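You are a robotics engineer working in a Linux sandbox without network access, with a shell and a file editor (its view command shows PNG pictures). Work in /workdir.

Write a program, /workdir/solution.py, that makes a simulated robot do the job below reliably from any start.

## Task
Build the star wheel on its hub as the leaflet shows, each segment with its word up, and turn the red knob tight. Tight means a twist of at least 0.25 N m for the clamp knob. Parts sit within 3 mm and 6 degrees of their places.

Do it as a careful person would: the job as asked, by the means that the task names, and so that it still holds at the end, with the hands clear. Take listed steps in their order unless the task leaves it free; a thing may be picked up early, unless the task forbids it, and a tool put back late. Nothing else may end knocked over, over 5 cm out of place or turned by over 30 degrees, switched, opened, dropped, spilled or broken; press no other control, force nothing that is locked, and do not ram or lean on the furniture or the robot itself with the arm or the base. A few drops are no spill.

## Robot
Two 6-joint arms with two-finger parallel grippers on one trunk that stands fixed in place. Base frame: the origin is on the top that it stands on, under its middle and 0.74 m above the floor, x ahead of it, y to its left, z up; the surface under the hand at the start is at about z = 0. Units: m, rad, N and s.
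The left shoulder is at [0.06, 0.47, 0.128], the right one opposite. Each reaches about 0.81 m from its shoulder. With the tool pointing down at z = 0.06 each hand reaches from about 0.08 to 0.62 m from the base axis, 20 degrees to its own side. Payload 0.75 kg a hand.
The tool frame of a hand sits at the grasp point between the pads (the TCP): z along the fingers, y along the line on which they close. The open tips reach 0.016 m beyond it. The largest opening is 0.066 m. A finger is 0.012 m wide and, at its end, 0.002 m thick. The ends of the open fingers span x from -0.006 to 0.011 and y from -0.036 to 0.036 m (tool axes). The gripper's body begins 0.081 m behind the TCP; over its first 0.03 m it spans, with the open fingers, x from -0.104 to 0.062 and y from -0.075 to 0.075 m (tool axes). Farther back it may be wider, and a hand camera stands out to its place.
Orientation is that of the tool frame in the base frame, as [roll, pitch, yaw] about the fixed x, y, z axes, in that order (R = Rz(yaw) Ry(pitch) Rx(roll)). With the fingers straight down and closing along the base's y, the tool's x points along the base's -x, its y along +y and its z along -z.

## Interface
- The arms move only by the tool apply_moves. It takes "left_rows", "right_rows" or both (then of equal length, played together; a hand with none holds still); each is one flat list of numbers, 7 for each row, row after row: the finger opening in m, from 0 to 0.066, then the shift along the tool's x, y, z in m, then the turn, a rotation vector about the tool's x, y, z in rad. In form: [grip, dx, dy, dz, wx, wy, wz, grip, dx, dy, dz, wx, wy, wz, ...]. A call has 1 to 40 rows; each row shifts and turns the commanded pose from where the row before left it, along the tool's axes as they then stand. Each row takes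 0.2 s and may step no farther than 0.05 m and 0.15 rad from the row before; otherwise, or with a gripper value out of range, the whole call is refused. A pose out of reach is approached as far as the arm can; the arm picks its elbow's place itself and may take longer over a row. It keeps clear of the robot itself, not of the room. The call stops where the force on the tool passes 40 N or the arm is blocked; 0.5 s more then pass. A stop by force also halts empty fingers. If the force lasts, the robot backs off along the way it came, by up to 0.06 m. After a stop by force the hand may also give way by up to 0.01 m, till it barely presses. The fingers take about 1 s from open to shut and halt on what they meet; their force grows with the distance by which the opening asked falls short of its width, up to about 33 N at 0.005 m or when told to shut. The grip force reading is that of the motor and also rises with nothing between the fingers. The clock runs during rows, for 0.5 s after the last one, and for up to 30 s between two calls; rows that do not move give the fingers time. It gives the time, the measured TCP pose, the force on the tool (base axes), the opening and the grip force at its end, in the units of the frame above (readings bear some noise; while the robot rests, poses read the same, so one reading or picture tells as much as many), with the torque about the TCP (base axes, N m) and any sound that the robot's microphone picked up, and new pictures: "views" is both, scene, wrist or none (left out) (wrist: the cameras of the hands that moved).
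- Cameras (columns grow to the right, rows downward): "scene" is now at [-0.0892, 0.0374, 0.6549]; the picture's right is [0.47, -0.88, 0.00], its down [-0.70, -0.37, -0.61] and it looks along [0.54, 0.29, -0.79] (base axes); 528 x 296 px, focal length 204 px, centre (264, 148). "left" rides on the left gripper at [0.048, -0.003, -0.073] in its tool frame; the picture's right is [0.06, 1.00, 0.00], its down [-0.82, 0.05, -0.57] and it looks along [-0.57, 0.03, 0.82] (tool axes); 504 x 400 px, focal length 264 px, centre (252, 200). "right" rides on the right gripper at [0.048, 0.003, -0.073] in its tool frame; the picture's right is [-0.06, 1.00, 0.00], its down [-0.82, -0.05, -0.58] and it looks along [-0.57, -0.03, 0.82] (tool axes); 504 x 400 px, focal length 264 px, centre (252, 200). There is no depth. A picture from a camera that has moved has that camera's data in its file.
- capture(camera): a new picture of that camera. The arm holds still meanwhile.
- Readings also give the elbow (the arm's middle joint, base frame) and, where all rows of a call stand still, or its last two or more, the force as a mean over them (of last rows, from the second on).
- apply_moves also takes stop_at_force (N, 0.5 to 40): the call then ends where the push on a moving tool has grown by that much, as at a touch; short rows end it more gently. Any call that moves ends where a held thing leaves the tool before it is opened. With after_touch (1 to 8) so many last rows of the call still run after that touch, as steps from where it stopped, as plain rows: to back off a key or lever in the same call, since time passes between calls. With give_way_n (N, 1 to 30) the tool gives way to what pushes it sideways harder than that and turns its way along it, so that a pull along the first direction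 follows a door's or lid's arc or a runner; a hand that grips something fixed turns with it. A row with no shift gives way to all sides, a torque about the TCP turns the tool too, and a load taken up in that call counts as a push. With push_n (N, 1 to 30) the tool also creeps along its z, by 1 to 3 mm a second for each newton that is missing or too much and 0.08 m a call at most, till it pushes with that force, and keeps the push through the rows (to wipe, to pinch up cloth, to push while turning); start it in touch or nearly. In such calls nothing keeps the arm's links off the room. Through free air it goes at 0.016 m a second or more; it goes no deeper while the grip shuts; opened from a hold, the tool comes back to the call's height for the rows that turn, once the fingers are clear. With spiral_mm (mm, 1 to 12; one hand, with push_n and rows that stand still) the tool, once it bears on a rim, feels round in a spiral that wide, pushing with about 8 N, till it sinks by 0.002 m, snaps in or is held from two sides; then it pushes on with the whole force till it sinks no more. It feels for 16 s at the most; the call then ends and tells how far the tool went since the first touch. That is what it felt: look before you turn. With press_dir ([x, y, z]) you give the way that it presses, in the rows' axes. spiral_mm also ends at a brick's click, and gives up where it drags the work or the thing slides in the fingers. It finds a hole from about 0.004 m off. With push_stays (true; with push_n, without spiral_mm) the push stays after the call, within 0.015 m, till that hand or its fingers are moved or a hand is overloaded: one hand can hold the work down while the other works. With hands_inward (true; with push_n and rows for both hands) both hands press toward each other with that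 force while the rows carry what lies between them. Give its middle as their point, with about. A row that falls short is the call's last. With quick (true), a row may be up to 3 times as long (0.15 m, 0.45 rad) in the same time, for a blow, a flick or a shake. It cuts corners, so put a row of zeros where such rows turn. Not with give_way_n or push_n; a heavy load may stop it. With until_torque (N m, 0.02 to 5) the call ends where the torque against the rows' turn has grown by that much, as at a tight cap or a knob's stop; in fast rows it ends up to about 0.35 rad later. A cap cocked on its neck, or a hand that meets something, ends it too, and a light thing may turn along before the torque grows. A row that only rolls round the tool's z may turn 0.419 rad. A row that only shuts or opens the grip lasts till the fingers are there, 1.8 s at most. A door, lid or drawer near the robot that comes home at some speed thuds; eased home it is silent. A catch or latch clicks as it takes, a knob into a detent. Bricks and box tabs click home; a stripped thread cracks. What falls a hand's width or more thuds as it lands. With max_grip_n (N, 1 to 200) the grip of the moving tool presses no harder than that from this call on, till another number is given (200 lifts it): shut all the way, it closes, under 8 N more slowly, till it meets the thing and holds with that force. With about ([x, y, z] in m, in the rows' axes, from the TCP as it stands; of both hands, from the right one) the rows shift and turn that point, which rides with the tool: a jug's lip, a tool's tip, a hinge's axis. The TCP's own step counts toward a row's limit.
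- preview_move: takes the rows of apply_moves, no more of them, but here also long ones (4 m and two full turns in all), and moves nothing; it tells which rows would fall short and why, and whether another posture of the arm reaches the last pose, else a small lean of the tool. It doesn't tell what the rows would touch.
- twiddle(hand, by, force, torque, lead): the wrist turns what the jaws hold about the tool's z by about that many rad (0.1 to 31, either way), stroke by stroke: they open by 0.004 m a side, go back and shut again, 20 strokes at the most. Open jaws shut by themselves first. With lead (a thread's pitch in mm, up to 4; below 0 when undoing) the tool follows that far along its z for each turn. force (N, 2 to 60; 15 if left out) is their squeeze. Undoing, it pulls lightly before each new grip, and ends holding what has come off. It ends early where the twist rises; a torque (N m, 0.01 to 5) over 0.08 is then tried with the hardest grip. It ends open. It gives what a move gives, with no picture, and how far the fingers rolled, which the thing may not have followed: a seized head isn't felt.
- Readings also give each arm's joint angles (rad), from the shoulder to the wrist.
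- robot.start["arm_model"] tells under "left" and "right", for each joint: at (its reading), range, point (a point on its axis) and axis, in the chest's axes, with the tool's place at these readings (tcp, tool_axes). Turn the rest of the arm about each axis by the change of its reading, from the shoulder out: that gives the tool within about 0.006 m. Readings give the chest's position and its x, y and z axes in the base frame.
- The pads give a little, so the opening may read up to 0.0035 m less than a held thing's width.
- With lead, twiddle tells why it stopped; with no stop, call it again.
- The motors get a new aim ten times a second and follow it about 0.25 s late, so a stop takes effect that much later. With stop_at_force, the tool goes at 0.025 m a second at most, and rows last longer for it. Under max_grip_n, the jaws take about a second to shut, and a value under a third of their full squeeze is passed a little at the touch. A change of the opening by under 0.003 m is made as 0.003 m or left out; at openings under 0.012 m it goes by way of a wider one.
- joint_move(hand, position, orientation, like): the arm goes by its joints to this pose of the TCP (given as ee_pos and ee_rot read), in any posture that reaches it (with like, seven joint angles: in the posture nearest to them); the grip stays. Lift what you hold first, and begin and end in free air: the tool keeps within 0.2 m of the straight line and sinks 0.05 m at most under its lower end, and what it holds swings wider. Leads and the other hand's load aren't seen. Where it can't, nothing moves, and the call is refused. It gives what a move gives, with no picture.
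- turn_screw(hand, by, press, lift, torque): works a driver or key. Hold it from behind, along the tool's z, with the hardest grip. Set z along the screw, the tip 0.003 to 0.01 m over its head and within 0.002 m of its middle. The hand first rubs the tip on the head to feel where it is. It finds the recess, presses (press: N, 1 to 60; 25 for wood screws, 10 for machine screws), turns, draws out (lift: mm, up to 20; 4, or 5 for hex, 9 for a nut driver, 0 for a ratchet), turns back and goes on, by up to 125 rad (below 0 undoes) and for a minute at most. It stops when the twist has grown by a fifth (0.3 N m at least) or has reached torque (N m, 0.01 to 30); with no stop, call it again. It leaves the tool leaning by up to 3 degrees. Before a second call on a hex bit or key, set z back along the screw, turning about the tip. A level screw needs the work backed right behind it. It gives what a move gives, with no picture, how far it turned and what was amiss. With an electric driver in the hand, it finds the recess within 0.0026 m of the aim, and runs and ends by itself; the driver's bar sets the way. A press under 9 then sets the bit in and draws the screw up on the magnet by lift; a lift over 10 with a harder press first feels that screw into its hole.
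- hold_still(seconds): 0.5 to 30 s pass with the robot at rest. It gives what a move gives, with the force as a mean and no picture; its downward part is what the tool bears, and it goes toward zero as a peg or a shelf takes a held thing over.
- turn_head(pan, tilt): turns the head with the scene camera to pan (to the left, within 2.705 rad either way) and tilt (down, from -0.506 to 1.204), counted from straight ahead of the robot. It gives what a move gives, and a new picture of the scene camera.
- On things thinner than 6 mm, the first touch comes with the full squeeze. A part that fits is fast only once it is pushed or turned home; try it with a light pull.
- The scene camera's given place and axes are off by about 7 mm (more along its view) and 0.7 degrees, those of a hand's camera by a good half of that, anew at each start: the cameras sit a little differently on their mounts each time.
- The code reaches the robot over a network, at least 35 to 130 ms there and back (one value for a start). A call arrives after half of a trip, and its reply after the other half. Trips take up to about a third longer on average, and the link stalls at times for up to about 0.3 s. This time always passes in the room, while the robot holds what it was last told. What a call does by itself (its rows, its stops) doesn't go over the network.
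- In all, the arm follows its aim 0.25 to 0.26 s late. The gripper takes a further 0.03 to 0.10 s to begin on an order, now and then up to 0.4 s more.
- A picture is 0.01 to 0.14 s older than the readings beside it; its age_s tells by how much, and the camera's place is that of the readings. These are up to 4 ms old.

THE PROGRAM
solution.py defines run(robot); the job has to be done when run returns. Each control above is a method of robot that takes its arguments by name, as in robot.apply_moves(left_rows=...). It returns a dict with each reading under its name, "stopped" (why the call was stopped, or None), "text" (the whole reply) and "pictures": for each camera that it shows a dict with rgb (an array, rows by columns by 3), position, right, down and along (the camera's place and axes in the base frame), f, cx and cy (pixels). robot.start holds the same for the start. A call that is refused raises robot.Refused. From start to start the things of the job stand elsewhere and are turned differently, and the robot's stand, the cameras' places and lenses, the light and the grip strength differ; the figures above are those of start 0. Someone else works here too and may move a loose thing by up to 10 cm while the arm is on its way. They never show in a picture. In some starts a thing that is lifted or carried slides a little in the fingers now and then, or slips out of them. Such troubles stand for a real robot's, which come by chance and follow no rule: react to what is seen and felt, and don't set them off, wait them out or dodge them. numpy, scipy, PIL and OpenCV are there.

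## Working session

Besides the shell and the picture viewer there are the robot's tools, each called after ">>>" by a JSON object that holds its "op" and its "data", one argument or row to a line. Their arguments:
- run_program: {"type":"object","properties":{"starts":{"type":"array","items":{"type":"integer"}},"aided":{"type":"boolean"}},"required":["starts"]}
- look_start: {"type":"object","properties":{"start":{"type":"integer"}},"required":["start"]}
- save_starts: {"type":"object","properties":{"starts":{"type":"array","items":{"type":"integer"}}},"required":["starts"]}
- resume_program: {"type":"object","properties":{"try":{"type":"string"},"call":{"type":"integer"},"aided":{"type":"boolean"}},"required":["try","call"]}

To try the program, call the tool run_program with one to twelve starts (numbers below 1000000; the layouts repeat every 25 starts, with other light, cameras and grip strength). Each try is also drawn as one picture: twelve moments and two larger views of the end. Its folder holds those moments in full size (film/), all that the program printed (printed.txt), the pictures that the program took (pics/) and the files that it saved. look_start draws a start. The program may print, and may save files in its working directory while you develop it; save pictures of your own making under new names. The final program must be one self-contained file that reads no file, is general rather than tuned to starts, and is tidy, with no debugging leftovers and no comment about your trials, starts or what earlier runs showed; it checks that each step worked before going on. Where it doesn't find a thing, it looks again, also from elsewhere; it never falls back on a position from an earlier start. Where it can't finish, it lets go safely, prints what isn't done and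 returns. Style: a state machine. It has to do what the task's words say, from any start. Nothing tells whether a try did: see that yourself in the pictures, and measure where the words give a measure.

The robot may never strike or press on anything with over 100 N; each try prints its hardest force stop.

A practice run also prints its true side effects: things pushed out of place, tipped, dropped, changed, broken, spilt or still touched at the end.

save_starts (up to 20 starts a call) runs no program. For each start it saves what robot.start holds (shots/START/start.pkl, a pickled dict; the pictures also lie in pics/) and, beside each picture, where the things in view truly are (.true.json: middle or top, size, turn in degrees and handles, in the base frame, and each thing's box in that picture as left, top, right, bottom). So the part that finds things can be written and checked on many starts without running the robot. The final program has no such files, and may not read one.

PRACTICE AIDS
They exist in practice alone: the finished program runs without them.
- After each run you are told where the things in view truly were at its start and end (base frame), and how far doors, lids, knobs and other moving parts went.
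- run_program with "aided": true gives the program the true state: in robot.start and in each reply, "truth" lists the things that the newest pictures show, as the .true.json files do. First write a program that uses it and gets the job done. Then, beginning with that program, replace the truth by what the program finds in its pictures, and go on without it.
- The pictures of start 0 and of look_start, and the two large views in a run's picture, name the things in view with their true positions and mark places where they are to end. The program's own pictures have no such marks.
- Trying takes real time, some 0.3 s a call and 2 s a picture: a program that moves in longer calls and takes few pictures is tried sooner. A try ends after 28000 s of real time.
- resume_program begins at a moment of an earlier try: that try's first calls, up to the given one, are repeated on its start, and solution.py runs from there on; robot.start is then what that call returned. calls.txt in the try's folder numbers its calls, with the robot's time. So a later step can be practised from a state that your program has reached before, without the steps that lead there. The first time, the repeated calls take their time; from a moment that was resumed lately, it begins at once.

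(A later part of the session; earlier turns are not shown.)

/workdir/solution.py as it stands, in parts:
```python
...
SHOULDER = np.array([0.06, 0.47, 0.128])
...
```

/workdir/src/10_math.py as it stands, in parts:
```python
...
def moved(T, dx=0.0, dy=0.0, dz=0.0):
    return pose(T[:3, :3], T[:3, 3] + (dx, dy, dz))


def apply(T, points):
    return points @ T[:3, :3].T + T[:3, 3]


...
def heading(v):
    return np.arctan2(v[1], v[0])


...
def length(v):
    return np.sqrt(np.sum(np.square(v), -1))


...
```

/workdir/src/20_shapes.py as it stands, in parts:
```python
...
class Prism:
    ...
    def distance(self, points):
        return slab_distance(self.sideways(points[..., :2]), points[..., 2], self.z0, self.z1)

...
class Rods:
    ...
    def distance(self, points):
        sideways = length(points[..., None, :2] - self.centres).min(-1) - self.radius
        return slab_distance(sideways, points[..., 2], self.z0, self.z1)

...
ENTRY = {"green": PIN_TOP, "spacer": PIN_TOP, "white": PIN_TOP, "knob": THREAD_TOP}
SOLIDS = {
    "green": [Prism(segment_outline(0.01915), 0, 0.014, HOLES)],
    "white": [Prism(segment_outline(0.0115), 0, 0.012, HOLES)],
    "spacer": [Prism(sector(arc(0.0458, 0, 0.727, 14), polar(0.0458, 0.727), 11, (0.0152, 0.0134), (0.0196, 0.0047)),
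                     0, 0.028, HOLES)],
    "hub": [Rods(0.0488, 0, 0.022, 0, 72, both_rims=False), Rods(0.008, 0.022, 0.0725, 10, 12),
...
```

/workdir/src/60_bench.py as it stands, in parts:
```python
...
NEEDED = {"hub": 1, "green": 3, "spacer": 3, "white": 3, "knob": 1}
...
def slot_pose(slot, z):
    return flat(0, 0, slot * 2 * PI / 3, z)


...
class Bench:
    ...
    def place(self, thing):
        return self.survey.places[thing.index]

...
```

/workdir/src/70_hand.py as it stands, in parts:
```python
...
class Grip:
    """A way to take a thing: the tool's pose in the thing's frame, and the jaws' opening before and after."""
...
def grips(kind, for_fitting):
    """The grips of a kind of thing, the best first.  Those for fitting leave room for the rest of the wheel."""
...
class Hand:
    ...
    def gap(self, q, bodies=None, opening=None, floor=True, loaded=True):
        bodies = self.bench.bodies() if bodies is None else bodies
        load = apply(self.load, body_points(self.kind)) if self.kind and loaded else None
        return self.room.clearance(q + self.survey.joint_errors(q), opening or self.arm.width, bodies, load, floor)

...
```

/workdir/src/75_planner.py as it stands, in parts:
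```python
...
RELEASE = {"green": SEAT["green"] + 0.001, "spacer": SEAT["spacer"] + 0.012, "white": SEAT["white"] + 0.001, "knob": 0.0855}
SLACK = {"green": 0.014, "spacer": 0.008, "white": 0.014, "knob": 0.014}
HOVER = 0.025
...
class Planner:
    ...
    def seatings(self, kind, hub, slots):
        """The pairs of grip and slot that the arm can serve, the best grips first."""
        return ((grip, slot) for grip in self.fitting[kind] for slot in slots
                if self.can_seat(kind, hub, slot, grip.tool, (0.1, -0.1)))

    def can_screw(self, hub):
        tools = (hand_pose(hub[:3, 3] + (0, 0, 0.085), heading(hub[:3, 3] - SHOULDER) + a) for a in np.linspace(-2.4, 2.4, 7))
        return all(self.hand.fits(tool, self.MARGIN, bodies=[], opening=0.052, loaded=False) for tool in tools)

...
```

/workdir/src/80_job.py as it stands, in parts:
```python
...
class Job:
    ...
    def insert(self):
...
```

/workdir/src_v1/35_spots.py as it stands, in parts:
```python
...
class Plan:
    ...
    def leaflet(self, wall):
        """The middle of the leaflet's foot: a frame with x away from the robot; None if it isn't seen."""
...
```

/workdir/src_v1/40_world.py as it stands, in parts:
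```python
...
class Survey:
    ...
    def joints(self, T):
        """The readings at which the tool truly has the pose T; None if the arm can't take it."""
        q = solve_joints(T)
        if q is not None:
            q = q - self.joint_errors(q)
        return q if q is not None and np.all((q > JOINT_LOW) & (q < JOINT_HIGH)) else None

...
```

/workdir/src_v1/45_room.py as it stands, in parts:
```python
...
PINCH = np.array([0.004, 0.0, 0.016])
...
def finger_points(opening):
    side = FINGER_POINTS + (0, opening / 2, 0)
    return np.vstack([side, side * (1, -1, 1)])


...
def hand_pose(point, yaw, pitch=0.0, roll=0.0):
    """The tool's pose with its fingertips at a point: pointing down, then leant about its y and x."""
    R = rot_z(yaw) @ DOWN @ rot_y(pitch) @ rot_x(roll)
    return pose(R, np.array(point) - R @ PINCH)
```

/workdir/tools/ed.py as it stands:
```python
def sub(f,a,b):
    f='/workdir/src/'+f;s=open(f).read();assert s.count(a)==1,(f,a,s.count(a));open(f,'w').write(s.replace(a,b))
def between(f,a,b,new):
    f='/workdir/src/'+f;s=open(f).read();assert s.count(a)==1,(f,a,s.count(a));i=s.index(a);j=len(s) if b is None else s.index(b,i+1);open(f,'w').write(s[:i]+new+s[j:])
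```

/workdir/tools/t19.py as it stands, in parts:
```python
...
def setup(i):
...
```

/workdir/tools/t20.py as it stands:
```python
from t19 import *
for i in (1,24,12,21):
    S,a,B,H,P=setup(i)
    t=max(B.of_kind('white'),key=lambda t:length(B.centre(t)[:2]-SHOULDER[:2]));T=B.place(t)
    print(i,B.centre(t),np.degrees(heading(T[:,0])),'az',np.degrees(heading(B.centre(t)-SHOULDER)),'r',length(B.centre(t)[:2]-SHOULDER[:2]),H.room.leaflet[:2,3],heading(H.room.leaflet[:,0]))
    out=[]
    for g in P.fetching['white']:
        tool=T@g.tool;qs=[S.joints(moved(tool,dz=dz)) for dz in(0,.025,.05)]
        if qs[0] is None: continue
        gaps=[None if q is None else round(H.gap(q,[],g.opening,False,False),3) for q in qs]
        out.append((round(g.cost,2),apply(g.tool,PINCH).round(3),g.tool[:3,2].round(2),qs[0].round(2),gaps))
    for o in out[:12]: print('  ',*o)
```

```bash
cd /workdir && python3 - <<'E'
import sys;sys.path.insert(0,'tools')
from ed import *
between('70_hand.py','        tool = hand_pose(point, yaw, pitch, roll)\n','    return sorted(found','''        tool = hand_pose(point, yaw, pitch, roll)
        tool = moved(tool, dz=max(0.0035 - apply(tool, finger_points(opening))[:, 2].min(), 0))
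        bite = SOLIDS[kind][-1].z1 - max(apply(tool, PINCH + (0, side * width / 2, 0))[2] for side in (1, -1))
        tool = moved(tool, *(tool[:2, 2] * min(bite, 0.007) * (kind in ("green", "white"))))
        clear = min(solid.distance(apply(tool, finger_points(opening))).min() for solid in SOLIDS[kind])
        if clear > 0.0025 and bite > 0.0035:
            found.append(Grip(tool, width, opening, cost + abs(pitch) + 4 * abs(roll)))
''')
E
python3 tools/t20.py | cut -c1-150 | awk '/^[0-9]/{n=0} n++<5'; python3 - <<'E'
import sys;sys.path.insert(0,'/workdir/tools')
from common import *
for k in NEEDED: print(k,len(grips(k,True)) if k!='hub' else 0,len(grips(k,False)))
for k in('white','green'):
  for g in grips(k,False):
    if abs(g.tool[2,1])<.01: print(k,round(g.cost,2),apply(g.tool,PINCH).round(4),g.tool[:3,2].round(2),round(np.degrees(heading(g.tool[:,0]))))
E
```

```text
1 [ 0.4909 -0.017   0.006 ] -8.0 az -48.496562949678044 r 0.6502546373786511 [0.5862 0.269 ] 0.00835326087220415
   0.82 [ 0.043 -0.049  0.006] [ 0.25 -0.43 -0.87] [ 0.85  1.02  0.67  0.21  0.96 -0.42] [np.float64(0.053), np.float64(0.078), np.float64(0.103)]
   1.05 [0.041 0.045 0.007] [-0.08 -0.34 -0.93] [0.67 1.11 0.45 0.35 1.47 1.58] [np.float64(0.027), None, None]
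   1.05 [0.041 0.045 0.007] [-0.08 -0.34 -0.93] [ 0.68  1.11  0.44  0.35  1.48 -1.55] [np.float64(0.056), None, None]
   1.45 [0.041 0.045 0.007] [-0.08 -0.34 -0.93] [0.67 1.11 0.45 0.35 1.47 1.58] [np.float64(0.027), None, None]
24 [ 0.5309 -0.057   0.006 ] 5.0 az -48.21811830733623 r 0.7067427782968322 [0.5836 0.305 ] 0.03171302771443598
12 [0.5169 0.002  0.006 ] 2.0 az -45.68780043266078 r 0.654052698390047 [0.5874 0.245 ] 0.03598506489953659
   0.82 [ 0.043 -0.049  0.006] [ 0.25 -0.43 -0.87] [ 0.81  1.06  0.6   0.12  0.97 -0.24] [np.float64(0.053), np.float64(0.078), np.float64(0.092)]
   0.87 [0.042 0.045 0.006] [ 0.   -0.2  -0.98] [0.69 1.06 0.51 0.15 1.43 1.77] [np.float64(0.048), np.float64(0.059), None]
   0.87 [0.042 0.045 0.006] [ 0.   -0.2  -0.98] [ 0.7   1.08  0.47  0.15  1.45 -1.36] [np.float64(0.048), np.float64(0.06), None]
   1.05 [0.041 0.045 0.007] [-0.08 -0.34 -0.93] [0.63 1.01 0.64 0.34 1.34 1.67] [np.float64(0.031), np.float64(0.042), np.float64(0.053)]
21 [ 0.5331 -0.049   0.006 ] 172.0 az -47.649752406705986 r 0.7022806672030653 [0.5648 0.254 ] -0.007041463077114565
   0.7 [0.057 0.    0.006] [-0.64  0.   -0.77] [ 1.    1.1   0.57 -0.6   1.04  1.05] [np.float64(0.037), np.float64(0.062), np.float64(0.077)]
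   0.82 [ 0.04  -0.043  0.006] [-0.25  0.43 -0.87] [0.7  0.96 0.79 0.29 0.92 2.54] [np.float64(0.012), np.float64(0.023), np.float64(0.033)]
   0.82 [ 0.04  -0.043  0.006] [-0.25  0.43 -0.87] [ 0.71  1.    0.72  0.28  0.97 -0.58] [np.float64(0.013), np.float64(0.023), np.float64(0.034)]
   0.87 [0.057 0.    0.007] [-0.77  0.   -0.64] [ 1.03  1.02  0.82 -0.89  0.88  1.34] [np.float64(0.02), np.float64(0.045), np.float64(0.07)]
hub 0 267
green 30 492
spacer 48 103
white 8 165
knob 150 330
white 0.0 [0.0608 0.     0.004 ] [ 0.  0. -1.] 0
white 0.17 [0.0596 0.     0.0043] [-0.17  0.   -0.98] 0
white 0.3 [0.0608 0.     0.004 ] [ 0.  0. -1.] 180
white 0.3 [0.0417 0.0462 0.004 ] [ 0.  0. -1.] -120
white 0.3 [0.0417 0.0462 0.004 ] [ 0.  0. -1.] 60
white 0.3 [ 0.0417 -0.0462  0.004 ] [ 0.  0. -1.] 120
white 0.3 [ 0.0417 -0.0462  0.004 ] [ 0.  0. -1.] -60
white 0.35 [0.0584 0.     0.0051] [-0.34  0.   -0.94] 0
white 0.47 [0.0596 0.     0.0043] [-0.17  0.   -0.98] 180
white 0.47 [0.062  0.     0.0043] [ 0.17  0.   -0.98] 180
white 0.47 [0.0411 0.0451 0.0043] [-0.09 -0.15 -0.98] -120
white 0.47 [0.0423 0.0472 0.0043] [ 0.09  0.15 -0.98] -120
white 0.47 [0.0423 0.0472 0.0043] [ 0.09  0.15 -0.98] 60
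white 0.47 [0.0411 0.0451 0.0043] [-0.09 -0.15 -0.98] 60
white 0.47 [ 0.0411 -0.0451  0.0043] [-0.09  0.15 -0.98] 120
white 0.47 [ 0.0423 -0.0472  0.0043] [ 0.09 -0.15 -0.98] 120
white 0.47 [ 0.0423 -0.0472  0.0043] [ 0.09 -0.15 -0.98] -60
white 0.47 [ 0.0411 -0.0451  0.0043] [-0.09  0.15 -0.98] -60
white 0.5 [0.0608 0.     0.007 ] [ 0.  0. -1.] 0
white 0.52 [0.0577 0.     0.0058] [-0.5   0.   -0.87] 0
white 0.65 [0.0584 0.     0.005 ] [-0.34  0.   -0.94] 180
white 0.65 [0.0632 0.     0.0051] [ 0.34  0.   -0.94] 180
white 0.65 [0.0405 0.0441 0.005 ] [-0.17 -0.3  -0.94] -120
white 0.65 [0.0428 0.0482 0.0051] [ 0.17  0.3  -0.94] -120
white 0.65 [0.0405 0.0441 0.0051] [-0.17 -0.3  -0.94] 60
white 0.65 [ 0.0405 -0.0441  0.005 ] [-0.17  0.3  -0.94] 120
white 0.65 [ 0.0428 -0.0482  0.0051] [ 0.17 -0.3  -0.94] 120
white 0.65 [ 0.0405 -0.0441  0.0051] [-0.17  0.3  -0.94] -60
white 0.67 [ 0.0617 -0.      0.007 ] [ 0.17 -0.   -0.98] 0
white 0.67 [0.0599 0.     0.007 ] [-0.17  0.   -0.98] 0
white 0.7 [0.0572 0.     0.0065] [-0.64  0.   -0.77] 0
white 0.7 [0.0417 0.0462 0.007 ] [ 0.  0. -1.] -120
white 0.7 [0.0417 0.0462 0.007 ] [ 0.  0. -1.] 60
white 0.7 [ 0.0417 -0.0462  0.007 ] [ 0.  0. -1.] 120
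white 0.7 [ 0.0417 -0.0462  0.007 ] [ 0.  0. -1.] -60
white 0.8 [0.0608 0.     0.007 ] [ 0.  0. -1.] 180
white 0.82 [0.0577 0.     0.0057] [-0.5   0.   -0.87] 180
white 0.82 [0.0401 0.0434 0.0057] [-0.25 -0.43 -0.87] -120
white 0.82 [0.0432 0.0488 0.0058] [ 0.25  0.43 -0.87] -120
white 0.82 [0.0401 0.0435 0.0058] [-0.25 -0.43 -0.87] 60
white 0.82 [ 0.0401 -0.0434  0.0057] [-0.25  0.43 -0.87] 120
white 0.82 [ 0.0432 -0.0488  0.0058] [ 0.25 -0.43 -0.87] 120
white 0.82 [ 0.0401 -0.0435  0.0058] [-0.25  0.43 -0.87] -60
white 0.85 [0.0591 0.     0.007 ] [-0.34  0.   -0.94] 0
white 0.87 [0.057 0.    0.007] [-0.77  0.   -0.64] 0
white 0.87 [0.0412 0.0454 0.007 ] [-0.09 -0.15 -0.98] -120
white 0.87 [0.0421 0.0469 0.007 ] [ 0.09  0.15 -0.98] -120
white 0.87 [0.0421 0.0469 0.007 ] [ 0.09  0.15 -0.98] 60
white 0.87 [0.0412 0.0454 0.007 ] [-0.09 -0.15 -0.98] 60
white 0.87 [ 0.0412 -0.0454  0.007 ] [-0.09  0.15 -0.98] 120
white 0.87 [ 0.0421 -0.0469  0.007 ] [ 0.09 -0.15 -0.98] 120
white 0.87 [ 0.0421 -0.0469  0.007 ] [ 0.09 -0.15 -0.98] -60
white 0.87 [ 0.0412 -0.0454  0.007 ] [-0.09  0.15 -0.98] -60
white 0.97 [0.0599 0.     0.007 ] [-0.17  0.   -0.98] 180
white 0.97 [0.0617 0.     0.007 ] [ 0.17  0.   -0.98] 180
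white 1.0 [0.0572 0.     0.0064] [-0.64  0.   -0.77] 180
white 1.0 [0.0399 0.043  0.0064] [-0.32 -0.56 -0.77] -120
white 1.0 [0.0399 0.0431 0.0065] [-0.32 -0.56 -0.77] 60
white 1.0 [ 0.0399 -0.043   0.0064] [-0.32  0.56 -0.77] 120
white 1.0 [ 0.0399 -0.0431  0.0065] [-0.32  0.56 -0.77] -60
white 1.02 [0.0583 0.     0.007 ] [-0.5   0.   -0.87] 0
white 1.05 [0.0408 0.0447 0.007 ] [-0.17 -0.3  -0.94] -120
white 1.05 [0.0425 0.0476 0.007 ] [ 0.17  0.3  -0.94] -120
white 1.05 [0.0408 0.0447 0.007 ] [-0.17 -0.3  -0.94] 60
white 1.05 [ 0.0408 -0.0447  0.007 ] [-0.17  0.3  -0.94] 120
white 1.05 [ 0.0425 -0.0476  0.007 ] [ 0.17 -0.3  -0.94] 120
white 1.05 [ 0.0408 -0.0447  0.007 ] [-0.17  0.3  -0.94] -60
white 1.15 [0.0591 0.     0.007 ] [-0.34  0.   -0.94] 180
white 1.15 [0.0625 0.     0.007 ] [ 0.34  0.   -0.94] 180
white 1.17 [0.0569 0.     0.0069] [-0.77  0.   -0.64] 180
white 1.17 [0.0397 0.0428 0.0069] [-0.38 -0.66 -0.64] -120
white 1.17 [0.0398 0.0429 0.007 ] [-0.38 -0.66 -0.64] 60
white 1.17 [ 0.0397 -0.0428  0.0069] [-0.38  0.66 -0.64] 120
white 1.17 [ 0.0398 -0.0429  0.007 ] [-0.38  0.66 -0.64] -60
white 1.2 [0.0576 0.     0.007 ] [-0.64  0.   -0.77] 0
white 1.22 [0.0404 0.044  0.007 ] [-0.25 -0.43 -0.87] -120
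white 1.22 [0.0404 0.044  0.007 ] [-0.25 -0.43 -0.87] 60
white 1.22 [ 0.0404 -0.044   0.007 ] [-0.25  0.43 -0.87] 120
white 1.22 [ 0.0404 -0.044   0.007 ] [-0.25  0.43 -0.87] -60
white 1.32 [0.0583 0.     0.007 ] [-0.5   0.   -0.87] 180
white 1.37 [0.057 0.    0.007] [-0.77  0.   -0.64] 0
white 1.4 [0.0401 0.0434 0.007 ] [-0.32 -0.56 -0.77] -120
white 1.4 [0.0401 0.0434 0.007 ] [-0.32 -0.56 -0.77] 60
white 1.4 [ 0.0401 -0.0434  0.007 ] [-0.32  0.56 -0.77] 120
white 1.4 [ 0.0401 -0.0434  0.007 ] [-0.32  0.56 -0.77] -60
white 1.5 [0.0576 0.     0.007 ] [-0.64  0.   -0.77] 180
white 1.57 [0.0397 0.0428 0.007 ] [-0.38 -0.66 -0.64] -120
white 1.57 [0.0398 0.0429 0.007 ] [-0.38 -0.66 -0.64] 60
white 1.57 [ 0.0397 -0.0428  0.007 ] [-0.38  0.66 -0.64] 120
white 1.57 [ 0.0398 -0.0429  0.007 ] [-0.38  0.66 -0.64] -60
white 1.67 [0.057 0.    0.007] [-0.77  0.   -0.64] 180
green 0.0 [0.0608 0.     0.004 ] [ 0.  0. -1.] 0
green 0.17 [ 0.062  -0.      0.0043] [ 0.17 -0.   -0.98] 0
green 0.17 [0.0596 0.     0.0043] [-0.17  0.   -0.98] 0
green 0.3 [0.0608 0.     0.004 ] [ 0.  0. -1.] 180
green 0.3 [0.0382 0.0482 0.004 ] [ 0.  0. -1.] -120
green 0.3 [0.0382 0.0482 0.004 ] [ 0.  0. -1.] 60
green 0.3 [ 0.0382 -0.0482  0.004 ] [ 0.  0. -1.] 120
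green 0.3 [ 0.0382 -0.0482  0.004 ] [ 0.  0. -1.] -60
green 0.35 [ 0.0632 -0.      0.005 ] [ 0.34 -0.   -0.94] 0
green 0.35 [0.0584 0.     0.0051] [-0.34  0.   -0.94] 0
green 0.47 [0.0596 0.     0.0043] [-0.17  0.   -0.98] 180
green 0.47 [0.062  0.     0.0043] [ 0.17  0.   -0.98] 180
green 0.47 [0.0376 0.0471 0.0043] [-0.09 -0.15 -0.98] -120
green 0.47 [0.0388 0.0492 0.0043] [ 0.09  0.15 -0.98] -120
green 0.47 [0.0388 0.0492 0.0043] [ 0.09  0.15 -0.98] 60
green 0.47 [0.0376 0.0471 0.0043] [-0.09 -0.15 -0.98] 60
green 0.47 [ 0.0376 -0.0471  0.0043] [-0.09  0.15 -0.98] 120
green 0.47 [ 0.0388 -0.0492  0.0043] [ 0.09 -0.15 -0.98] 120
green 0.47 [ 0.0388 -0.0492  0.0043] [ 0.09 -0.15 -0.98] -60
green 0.47 [ 0.0376 -0.0471  0.0043] [-0.09  0.15 -0.98] -60
green 0.5 [0.0608 0.     0.007 ] [ 0.  0. -1.] 0
green 0.52 [ 0.0643 -0.      0.0057] [ 0.5  -0.   -0.87] 0
green 0.52 [0.0573 0.     0.0058] [-0.5   0.   -0.87] 0
green 0.65 [0.0584 0.     0.005 ] [-0.34  0.   -0.94] 180
green 0.65 [0.0632 0.     0.0051] [ 0.34  0.   -0.94] 180
green 0.65 [0.037  0.0461 0.005 ] [-0.17 -0.3  -0.94] -120
green 0.65 [0.0394 0.0502 0.0051] [ 0.17  0.3  -0.94] -120
green 0.65 [0.0394 0.0502 0.005 ] [ 0.17  0.3  -0.94] 60
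green 0.65 [0.037  0.0461 0.0051] [-0.17 -0.3  -0.94] 60
green 0.65 [ 0.037  -0.0461  0.005 ] [-0.17  0.3  -0.94] 120
green 0.65 [ 0.0394 -0.0502  0.0051] [ 0.17 -0.3  -0.94] 120
green 0.65 [ 0.0394 -0.0502  0.005 ] [ 0.17 -0.3  -0.94] -60
green 0.65 [ 0.037  -0.0461  0.0051] [-0.17  0.3  -0.94] -60
green 0.67 [ 0.062 -0.     0.007] [ 0.17 -0.   -0.98] 0
green 0.67 [0.0596 0.     0.007 ] [-0.17  0.   -0.98] 0
green 0.7 [0.0563 0.     0.0065] [-0.64  0.   -0.77] 0
green 0.7 [0.0382 0.0482 0.007 ] [ 0.  0. -1.] -120
green 0.7 [0.0382 0.0482 0.007 ] [ 0.  0. -1.] 60
green 0.7 [ 0.0382 -0.0482  0.007 ] [ 0.  0. -1.] 120
green 0.7 [ 0.0382 -0.0482  0.007 ] [ 0.  0. -1.] -60
green 0.8 [0.0608 0.     0.007 ] [ 0.  0. -1.] 180
green 0.82 [0.0573 0.     0.0057] [-0.5   0.   -0.87] 180
green 0.82 [0.0643 0.     0.0058] [ 0.5   0.   -0.87] 180
green 0.82 [0.0364 0.0451 0.0057] [-0.25 -0.43 -0.87] -120
green 0.82 [0.0399 0.0512 0.0058] [ 0.25  0.43 -0.87] -120
green 0.82 [0.0399 0.0512 0.0057] [ 0.25  0.43 -0.87] 60
green 0.82 [0.0364 0.0451 0.0058] [-0.25 -0.43 -0.87] 60
green 0.82 [ 0.0364 -0.0451  0.0057] [-0.25  0.43 -0.87] 120
green 0.82 [ 0.0399 -0.0512  0.0058] [ 0.25 -0.43 -0.87] 120
green 0.82 [ 0.0399 -0.0512  0.0057] [ 0.25 -0.43 -0.87] -60
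green 0.82 [ 0.0364 -0.0451  0.0058] [-0.25  0.43 -0.87] -60
green 0.85 [ 0.0632 -0.      0.007 ] [ 0.34 -0.   -0.94] 0
green 0.85 [0.0584 0.     0.007 ] [-0.34  0.   -0.94] 0
green 0.87 [0.0555 0.     0.007 ] [-0.77  0.   -0.64] 0
green 0.87 [0.0376 0.0471 0.007 ] [-0.09 -0.15 -0.98] -120
green 0.87 [0.0388 0.0492 0.007 ] [ 0.09  0.15 -0.98] -120
green 0.87 [0.0388 0.0492 0.007 ] [ 0.09  0.15 -0.98] 60
green 0.87 [0.0376 0.0471 0.007 ] [-0.09 -0.15 -0.98] 60
green 0.87 [ 0.0376 -0.0471  0.007 ] [-0.09  0.15 -0.98] 120
green 0.87 [ 0.0388 -0.0492  0.007 ] [ 0.09 -0.15 -0.98] 120
green 0.87 [ 0.0388 -0.0492  0.007 ] [ 0.09 -0.15 -0.98] -60
green 0.87 [ 0.0376 -0.0471  0.007 ] [-0.09  0.15 -0.98] -60
green 0.97 [0.0596 0.     0.007 ] [-0.17  0.   -0.98] 180
green 0.97 [0.062 0.    0.007] [ 0.17  0.   -0.98] 180
green 1.0 [0.0563 0.     0.0064] [-0.64  0.   -0.77] 180
green 1.0 [0.0359 0.0443 0.0064] [-0.32 -0.56 -0.77] -120
green 1.0 [0.0359 0.0443 0.0065] [-0.32 -0.56 -0.77] 60
green 1.0 [ 0.0359 -0.0443  0.0064] [-0.32  0.56 -0.77] 120
green 1.0 [ 0.0359 -0.0443  0.0065] [-0.32  0.56 -0.77] -60
green 1.02 [ 0.0643 -0.      0.007 ] [ 0.5  -0.   -0.87] 0
green 1.02 [0.0573 0.     0.007 ] [-0.5   0.   -0.87] 0
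green 1.05 [0.037  0.0461 0.007 ] [-0.17 -0.3  -0.94] -120
green 1.05 [0.0394 0.0502 0.007 ] [ 0.17  0.3  -0.94] -120
green 1.05 [0.0394 0.0502 0.007 ] [ 0.17  0.3  -0.94] 60
green 1.05 [0.037  0.0461 0.007 ] [-0.17 -0.3  -0.94] 60
green 1.05 [ 0.037  -0.0461  0.007 ] [-0.17  0.3  -0.94] 120
green 1.05 [ 0.0394 -0.0502  0.007 ] [ 0.17 -0.3  -0.94] 120
green 1.05 [ 0.0394 -0.0502  0.007 ] [ 0.17 -0.3  -0.94] -60
green 1.05 [ 0.037  -0.0461  0.007 ] [-0.17  0.3  -0.94] -60
green 1.15 [0.0584 0.     0.007 ] [-0.34  0.   -0.94] 180
green 1.15 [0.0632 0.     0.007 ] [ 0.34  0.   -0.94] 180
green 1.17 [0.0554 0.     0.0069] [-0.77  0.   -0.64] 180
green 1.17 [0.0355 0.0435 0.0069] [-0.38 -0.66 -0.64] -120
green 1.17 [0.0355 0.0435 0.007 ] [-0.38 -0.66 -0.64] 60
green 1.17 [ 0.0355 -0.0435  0.0069] [-0.38  0.66 -0.64] 120
green 1.17 [ 0.0355 -0.0435  0.007 ] [-0.38  0.66 -0.64] -60
green 1.2 [0.0563 0.     0.007 ] [-0.64  0.   -0.77] 0
green 1.22 [0.0364 0.0451 0.007 ] [-0.25 -0.43 -0.87] -120
green 1.22 [0.0399 0.0512 0.007 ] [ 0.25  0.43 -0.87] -120
green 1.22 [0.0399 0.0512 0.007 ] [ 0.25  0.43 -0.87] 60
green 1.22 [0.0364 0.0451 0.007 ] [-0.25 -0.43 -0.87] 60
green 1.22 [ 0.0364 -0.0451  0.007 ] [-0.25  0.43 -0.87] 120
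green 1.22 [ 0.0399 -0.0512  0.007 ] [ 0.25 -0.43 -0.87] 120
green 1.22 [ 0.0399 -0.0512  0.007 ] [ 0.25 -0.43 -0.87] -60
green 1.22 [ 0.0364 -0.0451  0.007 ] [-0.25  0.43 -0.87] -60
green 1.32 [0.0573 0.     0.007 ] [-0.5   0.   -0.87] 180
green 1.32 [0.0643 0.     0.007 ] [ 0.5   0.   -0.87] 180
green 1.37 [0.0555 0.     0.007 ] [-0.77  0.   -0.64] 0
green 1.4 [0.0359 0.0443 0.007 ] [-0.32 -0.56 -0.77] -120
green 1.4 [0.0359 0.0443 0.007 ] [-0.32 -0.56 -0.77] 60
green 1.4 [ 0.0359 -0.0443  0.007 ] [-0.32  0.56 -0.77] 120
green 1.4 [ 0.0359 -0.0443  0.007 ] [-0.32  0.56 -0.77] -60
green 1.5 [0.0563 0.     0.007 ] [-0.64  0.   -0.77] 180
green 1.57 [0.0355 0.0435 0.007 ] [-0.38 -0.66 -0.64] -120
green 1.57 [0.0355 0.0435 0.007 ] [-0.38 -0.66 -0.64] 60
green 1.57 [ 0.0355 -0.0435  0.007 ] [-0.38  0.66 -0.64] 120
green 1.57 [ 0.0355 -0.0435  0.007 ] [-0.38  0.66 -0.64] -60
green 1.67 [0.0554 0.     0.007 ] [-0.77  0.   -0.64] 180
```

```bash
cd /workdir && cat > tools/t20.py <<'E'
from t19 import *
for i in range(25):
    S,a,B,H,P=setup(i);T=B.place(B.hub)
    if i==4 or 1:
        o={k:[round(next((g.cost for g,_ in P.seatings(k,T,[s])),9),1) for s in range(3)] for k in('green','spacer','white')}
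        if max(max(v) for v in o.values())>.35: print(i,T[:2,3].round(3),round(length(T[:2,3]-SHOULDER[:2]),3),round(np.degrees(heading(T[:,0]))),o,P.can_screw(T),H.room.leaflet[:2,3])
    if i==4:
        for k in('green','spacer','white'):
          for s in range(3):
            if not any(P.seatings(k,T,[s])):
                for g in P.fitting[k][:14]:
                    q=[S.joints(T@slot_pose(s,z)@g.tool) for z in(RELEASE[k],ENTRY[k]+HOVER)]
                    print('  ',k,s,round(g.cost,2),[None if x is None else (x.round(2),round(H.gap(x,[],g.width+SLACK[k],True,False),3)) for x in q])
E
python3 tools/t20.py | cut -c1-210
```

```text
4 [0.139 0.335] 0.156 -143 {'green': [9, np.float64(0.2), 9], 'spacer': [9, np.float64(0.7), 9], 'white': [9, np.float64(0.2), 9]} False [0.5888 0.248 ]
   green 0 0.0 [(array([ 1.37, -0.41,  2.64, -0.  ,  0.91,  2.02]), np.float64(-0.035)), (array([ 1.37, -0.58,  2.44, -0.  ,  1.28,  2.02]), np.float64(-0.08))]
   green 0 0.17 [(array([ 1.17, -0.45,  2.68,  0.22,  0.88,  1.68]), np.float64(-0.038)), (array([ 1.17, -0.63,  2.48,  0.18,  1.25,  1.76]), np.float64(-0.081))]
   green 0 0.17 [(array([ 1.55, -0.33,  2.59, -0.17,  0.99,  2.29]), np.float64(-0.015)), (array([ 1.55, -0.51,  2.4 , -0.15,  1.35,  2.23]), np.float64(-0.064))]
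   green 0 0.3 [(array([ 1.42, -0.4 ,  2.63, -0.  ,  0.91, -1.08]), np.float64(-0.032)), (array([ 1.42, -0.57,  2.43,  0.  ,  1.28, -1.08]), np.float64(-0.078))]
   green 0 0.35 [(array([ 0.95, -0.43,  2.71,  0.45,  0.9 ,  1.31]), np.float64(-0.021)), (array([ 0.95, -0.64,  2.51,  0.37,  1.27,  1.48]), np.float64(-0.063))]
   green 0 0.35 [(array([ 1.68, -0.23,  2.53, -0.28,  1.1 ,  2.49]), np.float64(0.014)), (array([ 1.68, -0.41,  2.36, -0.25,  1.44,  2.39]), np.float64(-0.037))]
   green 0 0.4 [(array([ 1.43, -0.49,  2.69, -0.06,  0.85,  2.12]), np.float64(-0.058)), (array([ 1.43, -0.66,  2.48, -0.05,  1.23,  2.09]), np.float64(-0.101))]
   green 0 0.4 [(array([ 1.33, -0.34,  2.58,  0.05,  0.99,  1.95]), np.float64(-0.015)), (array([ 1.33, -0.51,  2.39,  0.04,  1.35,  1.96]), np.float64(-0.06))]
   green 0 0.47 [(array([ 1.58, -0.31,  2.57, -0.17,  0.99, -0.82]), np.float64(-0.009)), (array([ 1.58, -0.49,  2.39, -0.14,  1.35, -0.88]), np.float64(-0.059))]
   green 0 0.47 [(array([ 1.22, -0.44,  2.67,  0.22,  0.87, -1.42]), np.float64(-0.039)), (array([ 1.22, -0.62,  2.47,  0.18,  1.25, -1.33]), np.float64(-0.082))]
   green 0 0.57 [(array([ 1.21, -0.54,  2.73,  0.19,  0.81,  1.74]), np.float64(-0.063)), (array([ 1.21, -0.72,  2.52,  0.15,  1.2 ,  1.81]), np.float64(-0.102))]
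   green 0 0.57 [(array([ 1.14, -0.37,  2.62,  0.23,  0.97,  1.64]), np.float64(-0.017)), (array([ 1.14, -0.55,  2.42,  0.2 ,  1.33,  1.72]), np.float64(-0.06))]
   green 0 0.57 [(array([ 1.62, -0.4 ,  2.63, -0.24,  0.95,  2.4 ]), np.float64(-0.035)), (array([ 1.62, -0.57,  2.43, -0.21,  1.32,  2.31]), np.float64(-0.081))]
   green 0 0.57 [(array([ 1.49, -0.27,  2.53, -0.11,  1.06,  2.2 ]), np.float64(0.002)), (array([ 1.49, -0.44,  2.35, -0.09,  1.41,  2.17]), np.float64(-0.046))]
   green 2 0.0 [(array([ 0.83, -0.72,  2.81, -0.  ,  1.05, -0.62]), np.float64(-0.064)), (array([ 0.83, -0.87,  2.57, -0.  ,  1.43, -0.62]), np.float64(-0.087))]
   green 2 0.17 [(array([ 0.98, -0.55,  2.74, -0.09,  1.1 , -0.42]), np.float64(-0.048)), (array([ 0.98, -0.72,  2.53, -0.08,  1.49, -0.45]), np.float64(-0.084))]
   green 2 0.17 [(array([ 0.56, -0.88,  2.88,  0.16,  1.04, -0.96]), np.float64(-0.051)), (array([ 0.56, -1.  ,  2.62,  0.14,  1.41, -0.9 ]), np.float64(-0.052))]
   green 2 0.3 [(array([ 0.78, -0.76,  2.83,  0.  ,  1.07,  2.48]), np.float64(-0.064)), (array([ 0.78, -0.9 ,  2.58, -0.  ,  1.45,  2.48]), np.float64(-0.084))]
   green 2 0.35 [(array([ 1.08, -0.38,  2.67, -0.14,  1.18, -0.3 ]), np.float64(-0.028)), (array([ 1.08, -0.58,  2.48, -0.13,  1.56, -0.35]), np.float64(-0.062))]
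   green 2 0.35 [(array([ 0.12, -0.97,  2.93,  0.38,  1.12, -1.49]), np.float64(-0.06)), (array([ 0.12, -1.08,  2.67,  0.34,  1.47, -1.35]), np.float64(-0.009))]
   green 2 0.4 [(array([ 0.69, -0.65,  2.78,  0.08,  1.08, -0.8 ]), np.float64(-0.038)), (array([ 0.69, -0.81,  2.55,  0.07,  1.47, -0.77]), np.float64(-0.056))]
   green 2 0.4 [(array([ 1.01, -0.79,  2.83, -0.1 ,  1.05, -0.39]), np.float64(-0.098)), (array([ 1.01, -0.92,  2.59, -0.09,  1.43, -0.43]), np.float64(-0.12))]
   green 2 0.47 [(array([ 0.48, -0.91,  2.89,  0.16,  1.06,  2.1 ]), np.float64(-0.058)), (array([ 0.48, -1.02,  2.63,  0.15,  1.43,  2.16]), np.float64(-0.036))]
   green 2 0.47 [(array([ 0.96, -0.59,  2.76, -0.09,  1.12,  2.69]), np.float64(-0.054)), (array([ 0.96, -0.76,  2.54, -0.08,  1.51,  2.66]), np.float64(-0.086))]
   green 2 0.57 [(array([ 0.86, -0.5 ,  2.71, -0.02,  1.13, -0.58]), np.float64(-0.03)), (array([ 0.86, -0.68,  2.5 , -0.01,  1.52, -0.58]), np.float64(-0.061))]
   green 2 0.57 [(array([ 1.13, -0.59,  2.76, -0.17,  1.11, -0.24]), np.float64(-0.069)), (array([ 1.13, -0.76,  2.54, -0.15,  1.5 , -0.31]), np.float64(-0.105))]
   green 2 0.57 [(array([ 0.42, -0.78,  2.84,  0.23,  1.09, -1.14]), np.float64(-0.046)), (array([ 0.42, -0.91,  2.59,  0.2 ,  1.46, -1.06]), np.float64(-0.016))]
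   green 2 0.57 [(array([ 0.77, -0.99,  2.9 ,  0.04,  1.03, -0.69]), np.float64(-0.092)), (array([ 0.77, -1.07,  2.63,  0.03,  1.38, -0.68]), np.float64(-0.101))]
   spacer 0 0.0 [(array([ 1.23, -0.53,  2.57, -0.  ,  1.1 ,  0.31]), np.float64(-0.062)), (array([ 1.23, -0.62,  2.41, -0.  ,  1.35,  0.31]), np.float64(-0.082))]
   spacer 0 0.0 [(array([ 1.25, -0.57,  2.59, -0.  ,  1.12, -2.82]), np.float64(-0.07)), (array([ 1.25, -0.65,  2.43, -0.  ,  1.36, -2.82]), np.float64(-0.09))]
   spacer 0 0.17 [(array([ 1.18, -0.38,  2.48,  0.05,  1.21,  0.23]), np.float64(-0.021)), (array([ 1.18, -0.48,  2.33,  0.04,  1.45,  0.24]), np.float64(-0.045))]
   spacer 0 0.17 [(array([ 1.32, -0.69,  2.66, -0.08,  1.  ,  0.43]), np.float64(-0.102)), (array([ 1.32, -0.76,  2.49, -0.07,  1.25,  0.41]), np.float64(-0.119))]
   spacer 0 0.17 [(array([ 1.34, -0.72,  2.68, -0.08,  1.02, -2.69]), np.float64(-0.11)), (array([ 1.34, -0.79,  2.51, -0.07,  1.26, -2.71]), np.float64(-0.127))]
   spacer 0 0.17 [(array([ 1.19, -0.41,  2.49,  0.05,  1.23, -2.9 ]), np.float64(-0.03)), (array([ 1.19, -0.51,  2.35,  0.05,  1.47, -2.89]), np.float64(-0.053))]
   spacer 0 0.35 [(array([ 1.14, -0.23,  2.39,  0.08,  1.33,  0.18]), np.float64(0.019)), (array([ 1.14, -0.34,  2.26,  0.07,  1.56,  0.2 ]), np.float64(-0.008))]
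   spacer 0 0.35 [(array([ 1.46, -0.84,  2.75, -0.22,  0.93,  0.64]), np.float64(-0.14)), (array([ 1.46, -0.91,  2.58, -0.19,  1.17,  0.58]), np.float64(-0.153))]
   spacer 0 0.35 [(array([ 1.5 , -0.87,  2.78, -0.23,  0.95, -2.46]), np.float64(-0.146)), (array([ 1.5 , -0.94,  2.6 , -0.2 ,  1.19, -2.52]), np.float64(-0.159))]
   spacer 0 0.35 [None, None]
   spacer 0 0.4 [(array([ 1.11, -0.55,  2.58,  0.11,  1.09,  0.13]), np.float64(-0.059)), (array([ 1.11, -0.64,  2.43,  0.1 ,  1.34,  0.16]), np.float64(-0.078))]
   spacer 0 0.4 [(array([ 1.35, -0.5 ,  2.55, -0.1 ,  1.13,  0.47]), np.float64(-0.058)), (array([ 1.35, -0.59,  2.4 , -0.09,  1.37,  0.45]), np.float64(-0.08))]
   spacer 0 0.4 [(array([ 1.37, -0.53,  2.57, -0.1 ,  1.14, -2.65]), np.float64(-0.066)), (array([ 1.37, -0.62,  2.41, -0.09,  1.39, -2.68]), np.float64(-0.088))]
   spacer 0 0.4 [None, None]
   spacer 2 0.0 [(array([ 0.97, -0.72,  2.67, -0.  ,  1.19, -2.05]), np.float64(-0.082)), (array([ 0.97, -0.79,  2.5 , -0.  ,  1.44, -2.05]), np.float64(-0.094))]
   spacer 2 0.0 [(array([ 0.91, -0.7 ,  2.66, -0.  ,  1.18,  1.04]), np.float64(-0.072)), (array([ 0.91, -0.78,  2.49, -0.  ,  1.43,  1.04]), np.float64(-0.085))]
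   spacer 2 0.17 [(array([ 1.27, -0.78,  2.71, -0.19,  1.18, -1.69]), np.float64(-0.119)), (array([ 1.27, -0.85,  2.53, -0.17,  1.42, -1.73]), np.float64(-0.132))]
   spacer 2 0.17 [(array([ 0.74, -0.62,  2.63,  0.14,  1.25, -2.33]), np.float64(-0.035)), (array([ 0.74, -0.7 ,  2.46,  0.13,  1.49, -2.3 ]), np.float64(-0.048))]
   spacer 2 0.17 [(array([ 0.7 , -0.59,  2.62,  0.14,  1.24,  0.77]), np.float64(-0.026)), (array([ 0.7 , -0.68,  2.46,  0.13,  1.48,  0.8 ]), np.float64(-0.039))]
   spacer 2 0.17 [(array([ 1.2 , -0.77,  2.7 , -0.18,  1.17,  1.39]), np.float64(-0.113)), (array([ 1.2 , -0.84,  2.52, -0.17,  1.41,  1.34]), np.float64(-0.126))]
   spacer 2 0.35 [(array([ 1.59, -0.76,  2.74, -0.37,  1.24, -1.3 ]), np.float64(-0.125)), (array([ 1.59, -0.84,  2.57, -0.35,  1.47, -1.39]), np.float64(-0.142))]
   spacer 2 0.35 [(array([ 0.58, -0.48,  2.58,  0.23,  1.32, -2.53]), np.float64(-0.002)), (array([ 0.58, -0.59,  2.43,  0.22,  1.57, -2.47]), np.float64(-0.009))]
   spacer 2 0.35 [(array([ 0.55, -0.45,  2.57,  0.22,  1.31,  0.58]), np.float64(-0.0)), (array([ 0.55, -0.56,  2.42,  0.22,  1.55,  0.64]), np.float64(-0.001))]
   spacer 2 0.35 [(array([ 1.52, -0.77,  2.73, -0.37,  1.23,  1.78]), np.float64(-0.127)), (array([ 1.52, -0.85,  2.56, -0.35,  1.46,  1.69]), np.float64(-0.143))]
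   spacer 2 0.4 [(array([ 1.04, -0.63,  2.63, -0.04,  1.23, -1.97]), np.float64(-0.07)), (array([ 1.04, -0.71,  2.46, -0.04,  1.48, -1.98]), np.float64(-0.086))]
   spacer 2 0.4 [(array([ 0.87, -0.82,  2.71,  0.06,  1.16, -2.17]), np.float64(-0.086)), (array([ 0.87, -0.88,  2.53,  0.06,  1.4 , -2.15]), np.float64(-0.095))]
   spacer 2 0.4 [(array([ 0.81, -0.79,  2.7 ,  0.07,  1.15,  0.91]), np.float64(-0.073)), (array([ 0.81, -0.86,  2.52,  0.06,  1.39,  0.93]), np.float64(-0.083))]
   spacer 2 0.4 [(array([ 0.99, -0.61,  2.62, -0.05,  1.22,  1.13]), np.float64(-0.062)), (array([ 0.99, -0.7 ,  2.46, -0.04,  1.47,  1.12]), np.float64(-0.079))]
   white 0 0.0 [(array([ 1.37, -0.52,  2.55, -0.  ,  1.11,  2.02]), np.float64(-0.064)), (array([ 1.37, -0.58,  2.44, -0.  ,  1.28,  2.02]), np.float64(-0.08))]
   white 0 0.17 [(array([ 1.55, -0.44,  2.5 , -0.15,  1.18,  2.26]), np.float64(-0.045)), (array([ 1.55, -0.51,  2.4 , -0.15,  1.35,  2.23]), np.float64(-0.064))]
   white 0 0.3 [(array([ 1.42, -0.5 ,  2.54, -0.  ,  1.11, -1.08]), np.float64(-0.061)), (array([ 1.42, -0.57,  2.43,  0.  ,  1.28, -1.08]), np.float64(-0.078))]
   white 0 0.35 [(array([ 1.68, -0.34,  2.45, -0.26,  1.28,  2.44]), np.float64(-0.016)), (array([ 1.68, -0.41,  2.36, -0.25,  1.44,  2.39]), np.float64(-0.037))]
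   white 0 0.47 [(array([ 1.58, -0.42,  2.49, -0.15,  1.18, -0.85]), np.float64(-0.04)), (array([ 1.58, -0.49,  2.39, -0.14,  1.35, -0.88]), np.float64(-0.059))]
   white 0 0.47 [(array([ 1.22, -0.56,  2.58,  0.19,  1.07, -1.37]), np.float64(-0.066)), (array([ 1.22, -0.62,  2.47,  0.18,  1.25, -1.33]), np.float64(-0.082))]
   white 0 0.65 [(array([ 1.71, -0.31,  2.44, -0.26,  1.27, -0.68]), np.float64(-0.009)), (array([ 1.71, -0.39,  2.35, -0.25,  1.43, -0.72]), np.float64(-0.031))]
   white 0 0.65 [(array([ 1.  , -0.57,  2.61,  0.39,  1.1 , -1.68]), np.float64(-0.053)), (array([ 1.  , -0.64,  2.51,  0.37,  1.27, -1.61]), np.float64(-0.068))]
   white 2 0.0 [(array([ 0.83, -0.82,  2.7 , -0.  ,  1.26, -0.62]), np.float64(-0.08)), (array([ 0.83, -0.87,  2.57, -0.  ,  1.43, -0.62]), np.float64(-0.087))]
   white 2 0.17 [(array([ 0.56, -0.97,  2.75,  0.14,  1.25, -0.93]), np.float64(-0.05)), (array([ 0.56, -1.  ,  2.62,  0.14,  1.41, -0.9 ]), np.float64(-0.052))]
   white 2 0.3 [(array([ 0.78, -0.86,  2.71, -0.  ,  1.28,  2.48]), np.float64(-0.078)), (array([ 0.78, -0.9 ,  2.58, -0.  ,  1.45,  2.48]), np.float64(-0.084))]
   white 2 0.35 [(array([ 0.12, -1.05,  2.8 ,  0.35,  1.32, -1.41]), np.float64(-0.028)), (array([ 0.12, -1.08,  2.67,  0.34,  1.47, -1.35]), np.float64(-0.011))]
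   white 2 0.47 [(array([ 0.48, -0.99,  2.76,  0.15,  1.27,  2.14]), np.float64(-0.034)), (array([ 0.48, -1.02,  2.63,  0.15,  1.43,  2.16]), np.float64(-0.036))]
   white 2 0.47 [(array([ 0.96, -0.7 ,  2.65, -0.08,  1.34,  2.67]), np.float64(-0.076)), (array([ 0.96, -0.76,  2.54, -0.08,  1.51,  2.66]), np.float64(-0.086))]
   white 2 0.65 [(array([-0.  , -1.06,  2.81,  0.36,  1.36,  1.62]), np.float64(-0.034)), (array([-0.  , -1.09,  2.68,  0.35,  1.51,  1.68]), np.float64(-0.014))]
   white 2 0.65 [(array([ 1.06, -0.53,  2.6 , -0.13,  1.4 ,  2.79]), np.float64(-0.051)), (array([ 1.06, -0.61,  2.49, -0.13,  1.58,  2.77]), np.float64(-0.068))]
```

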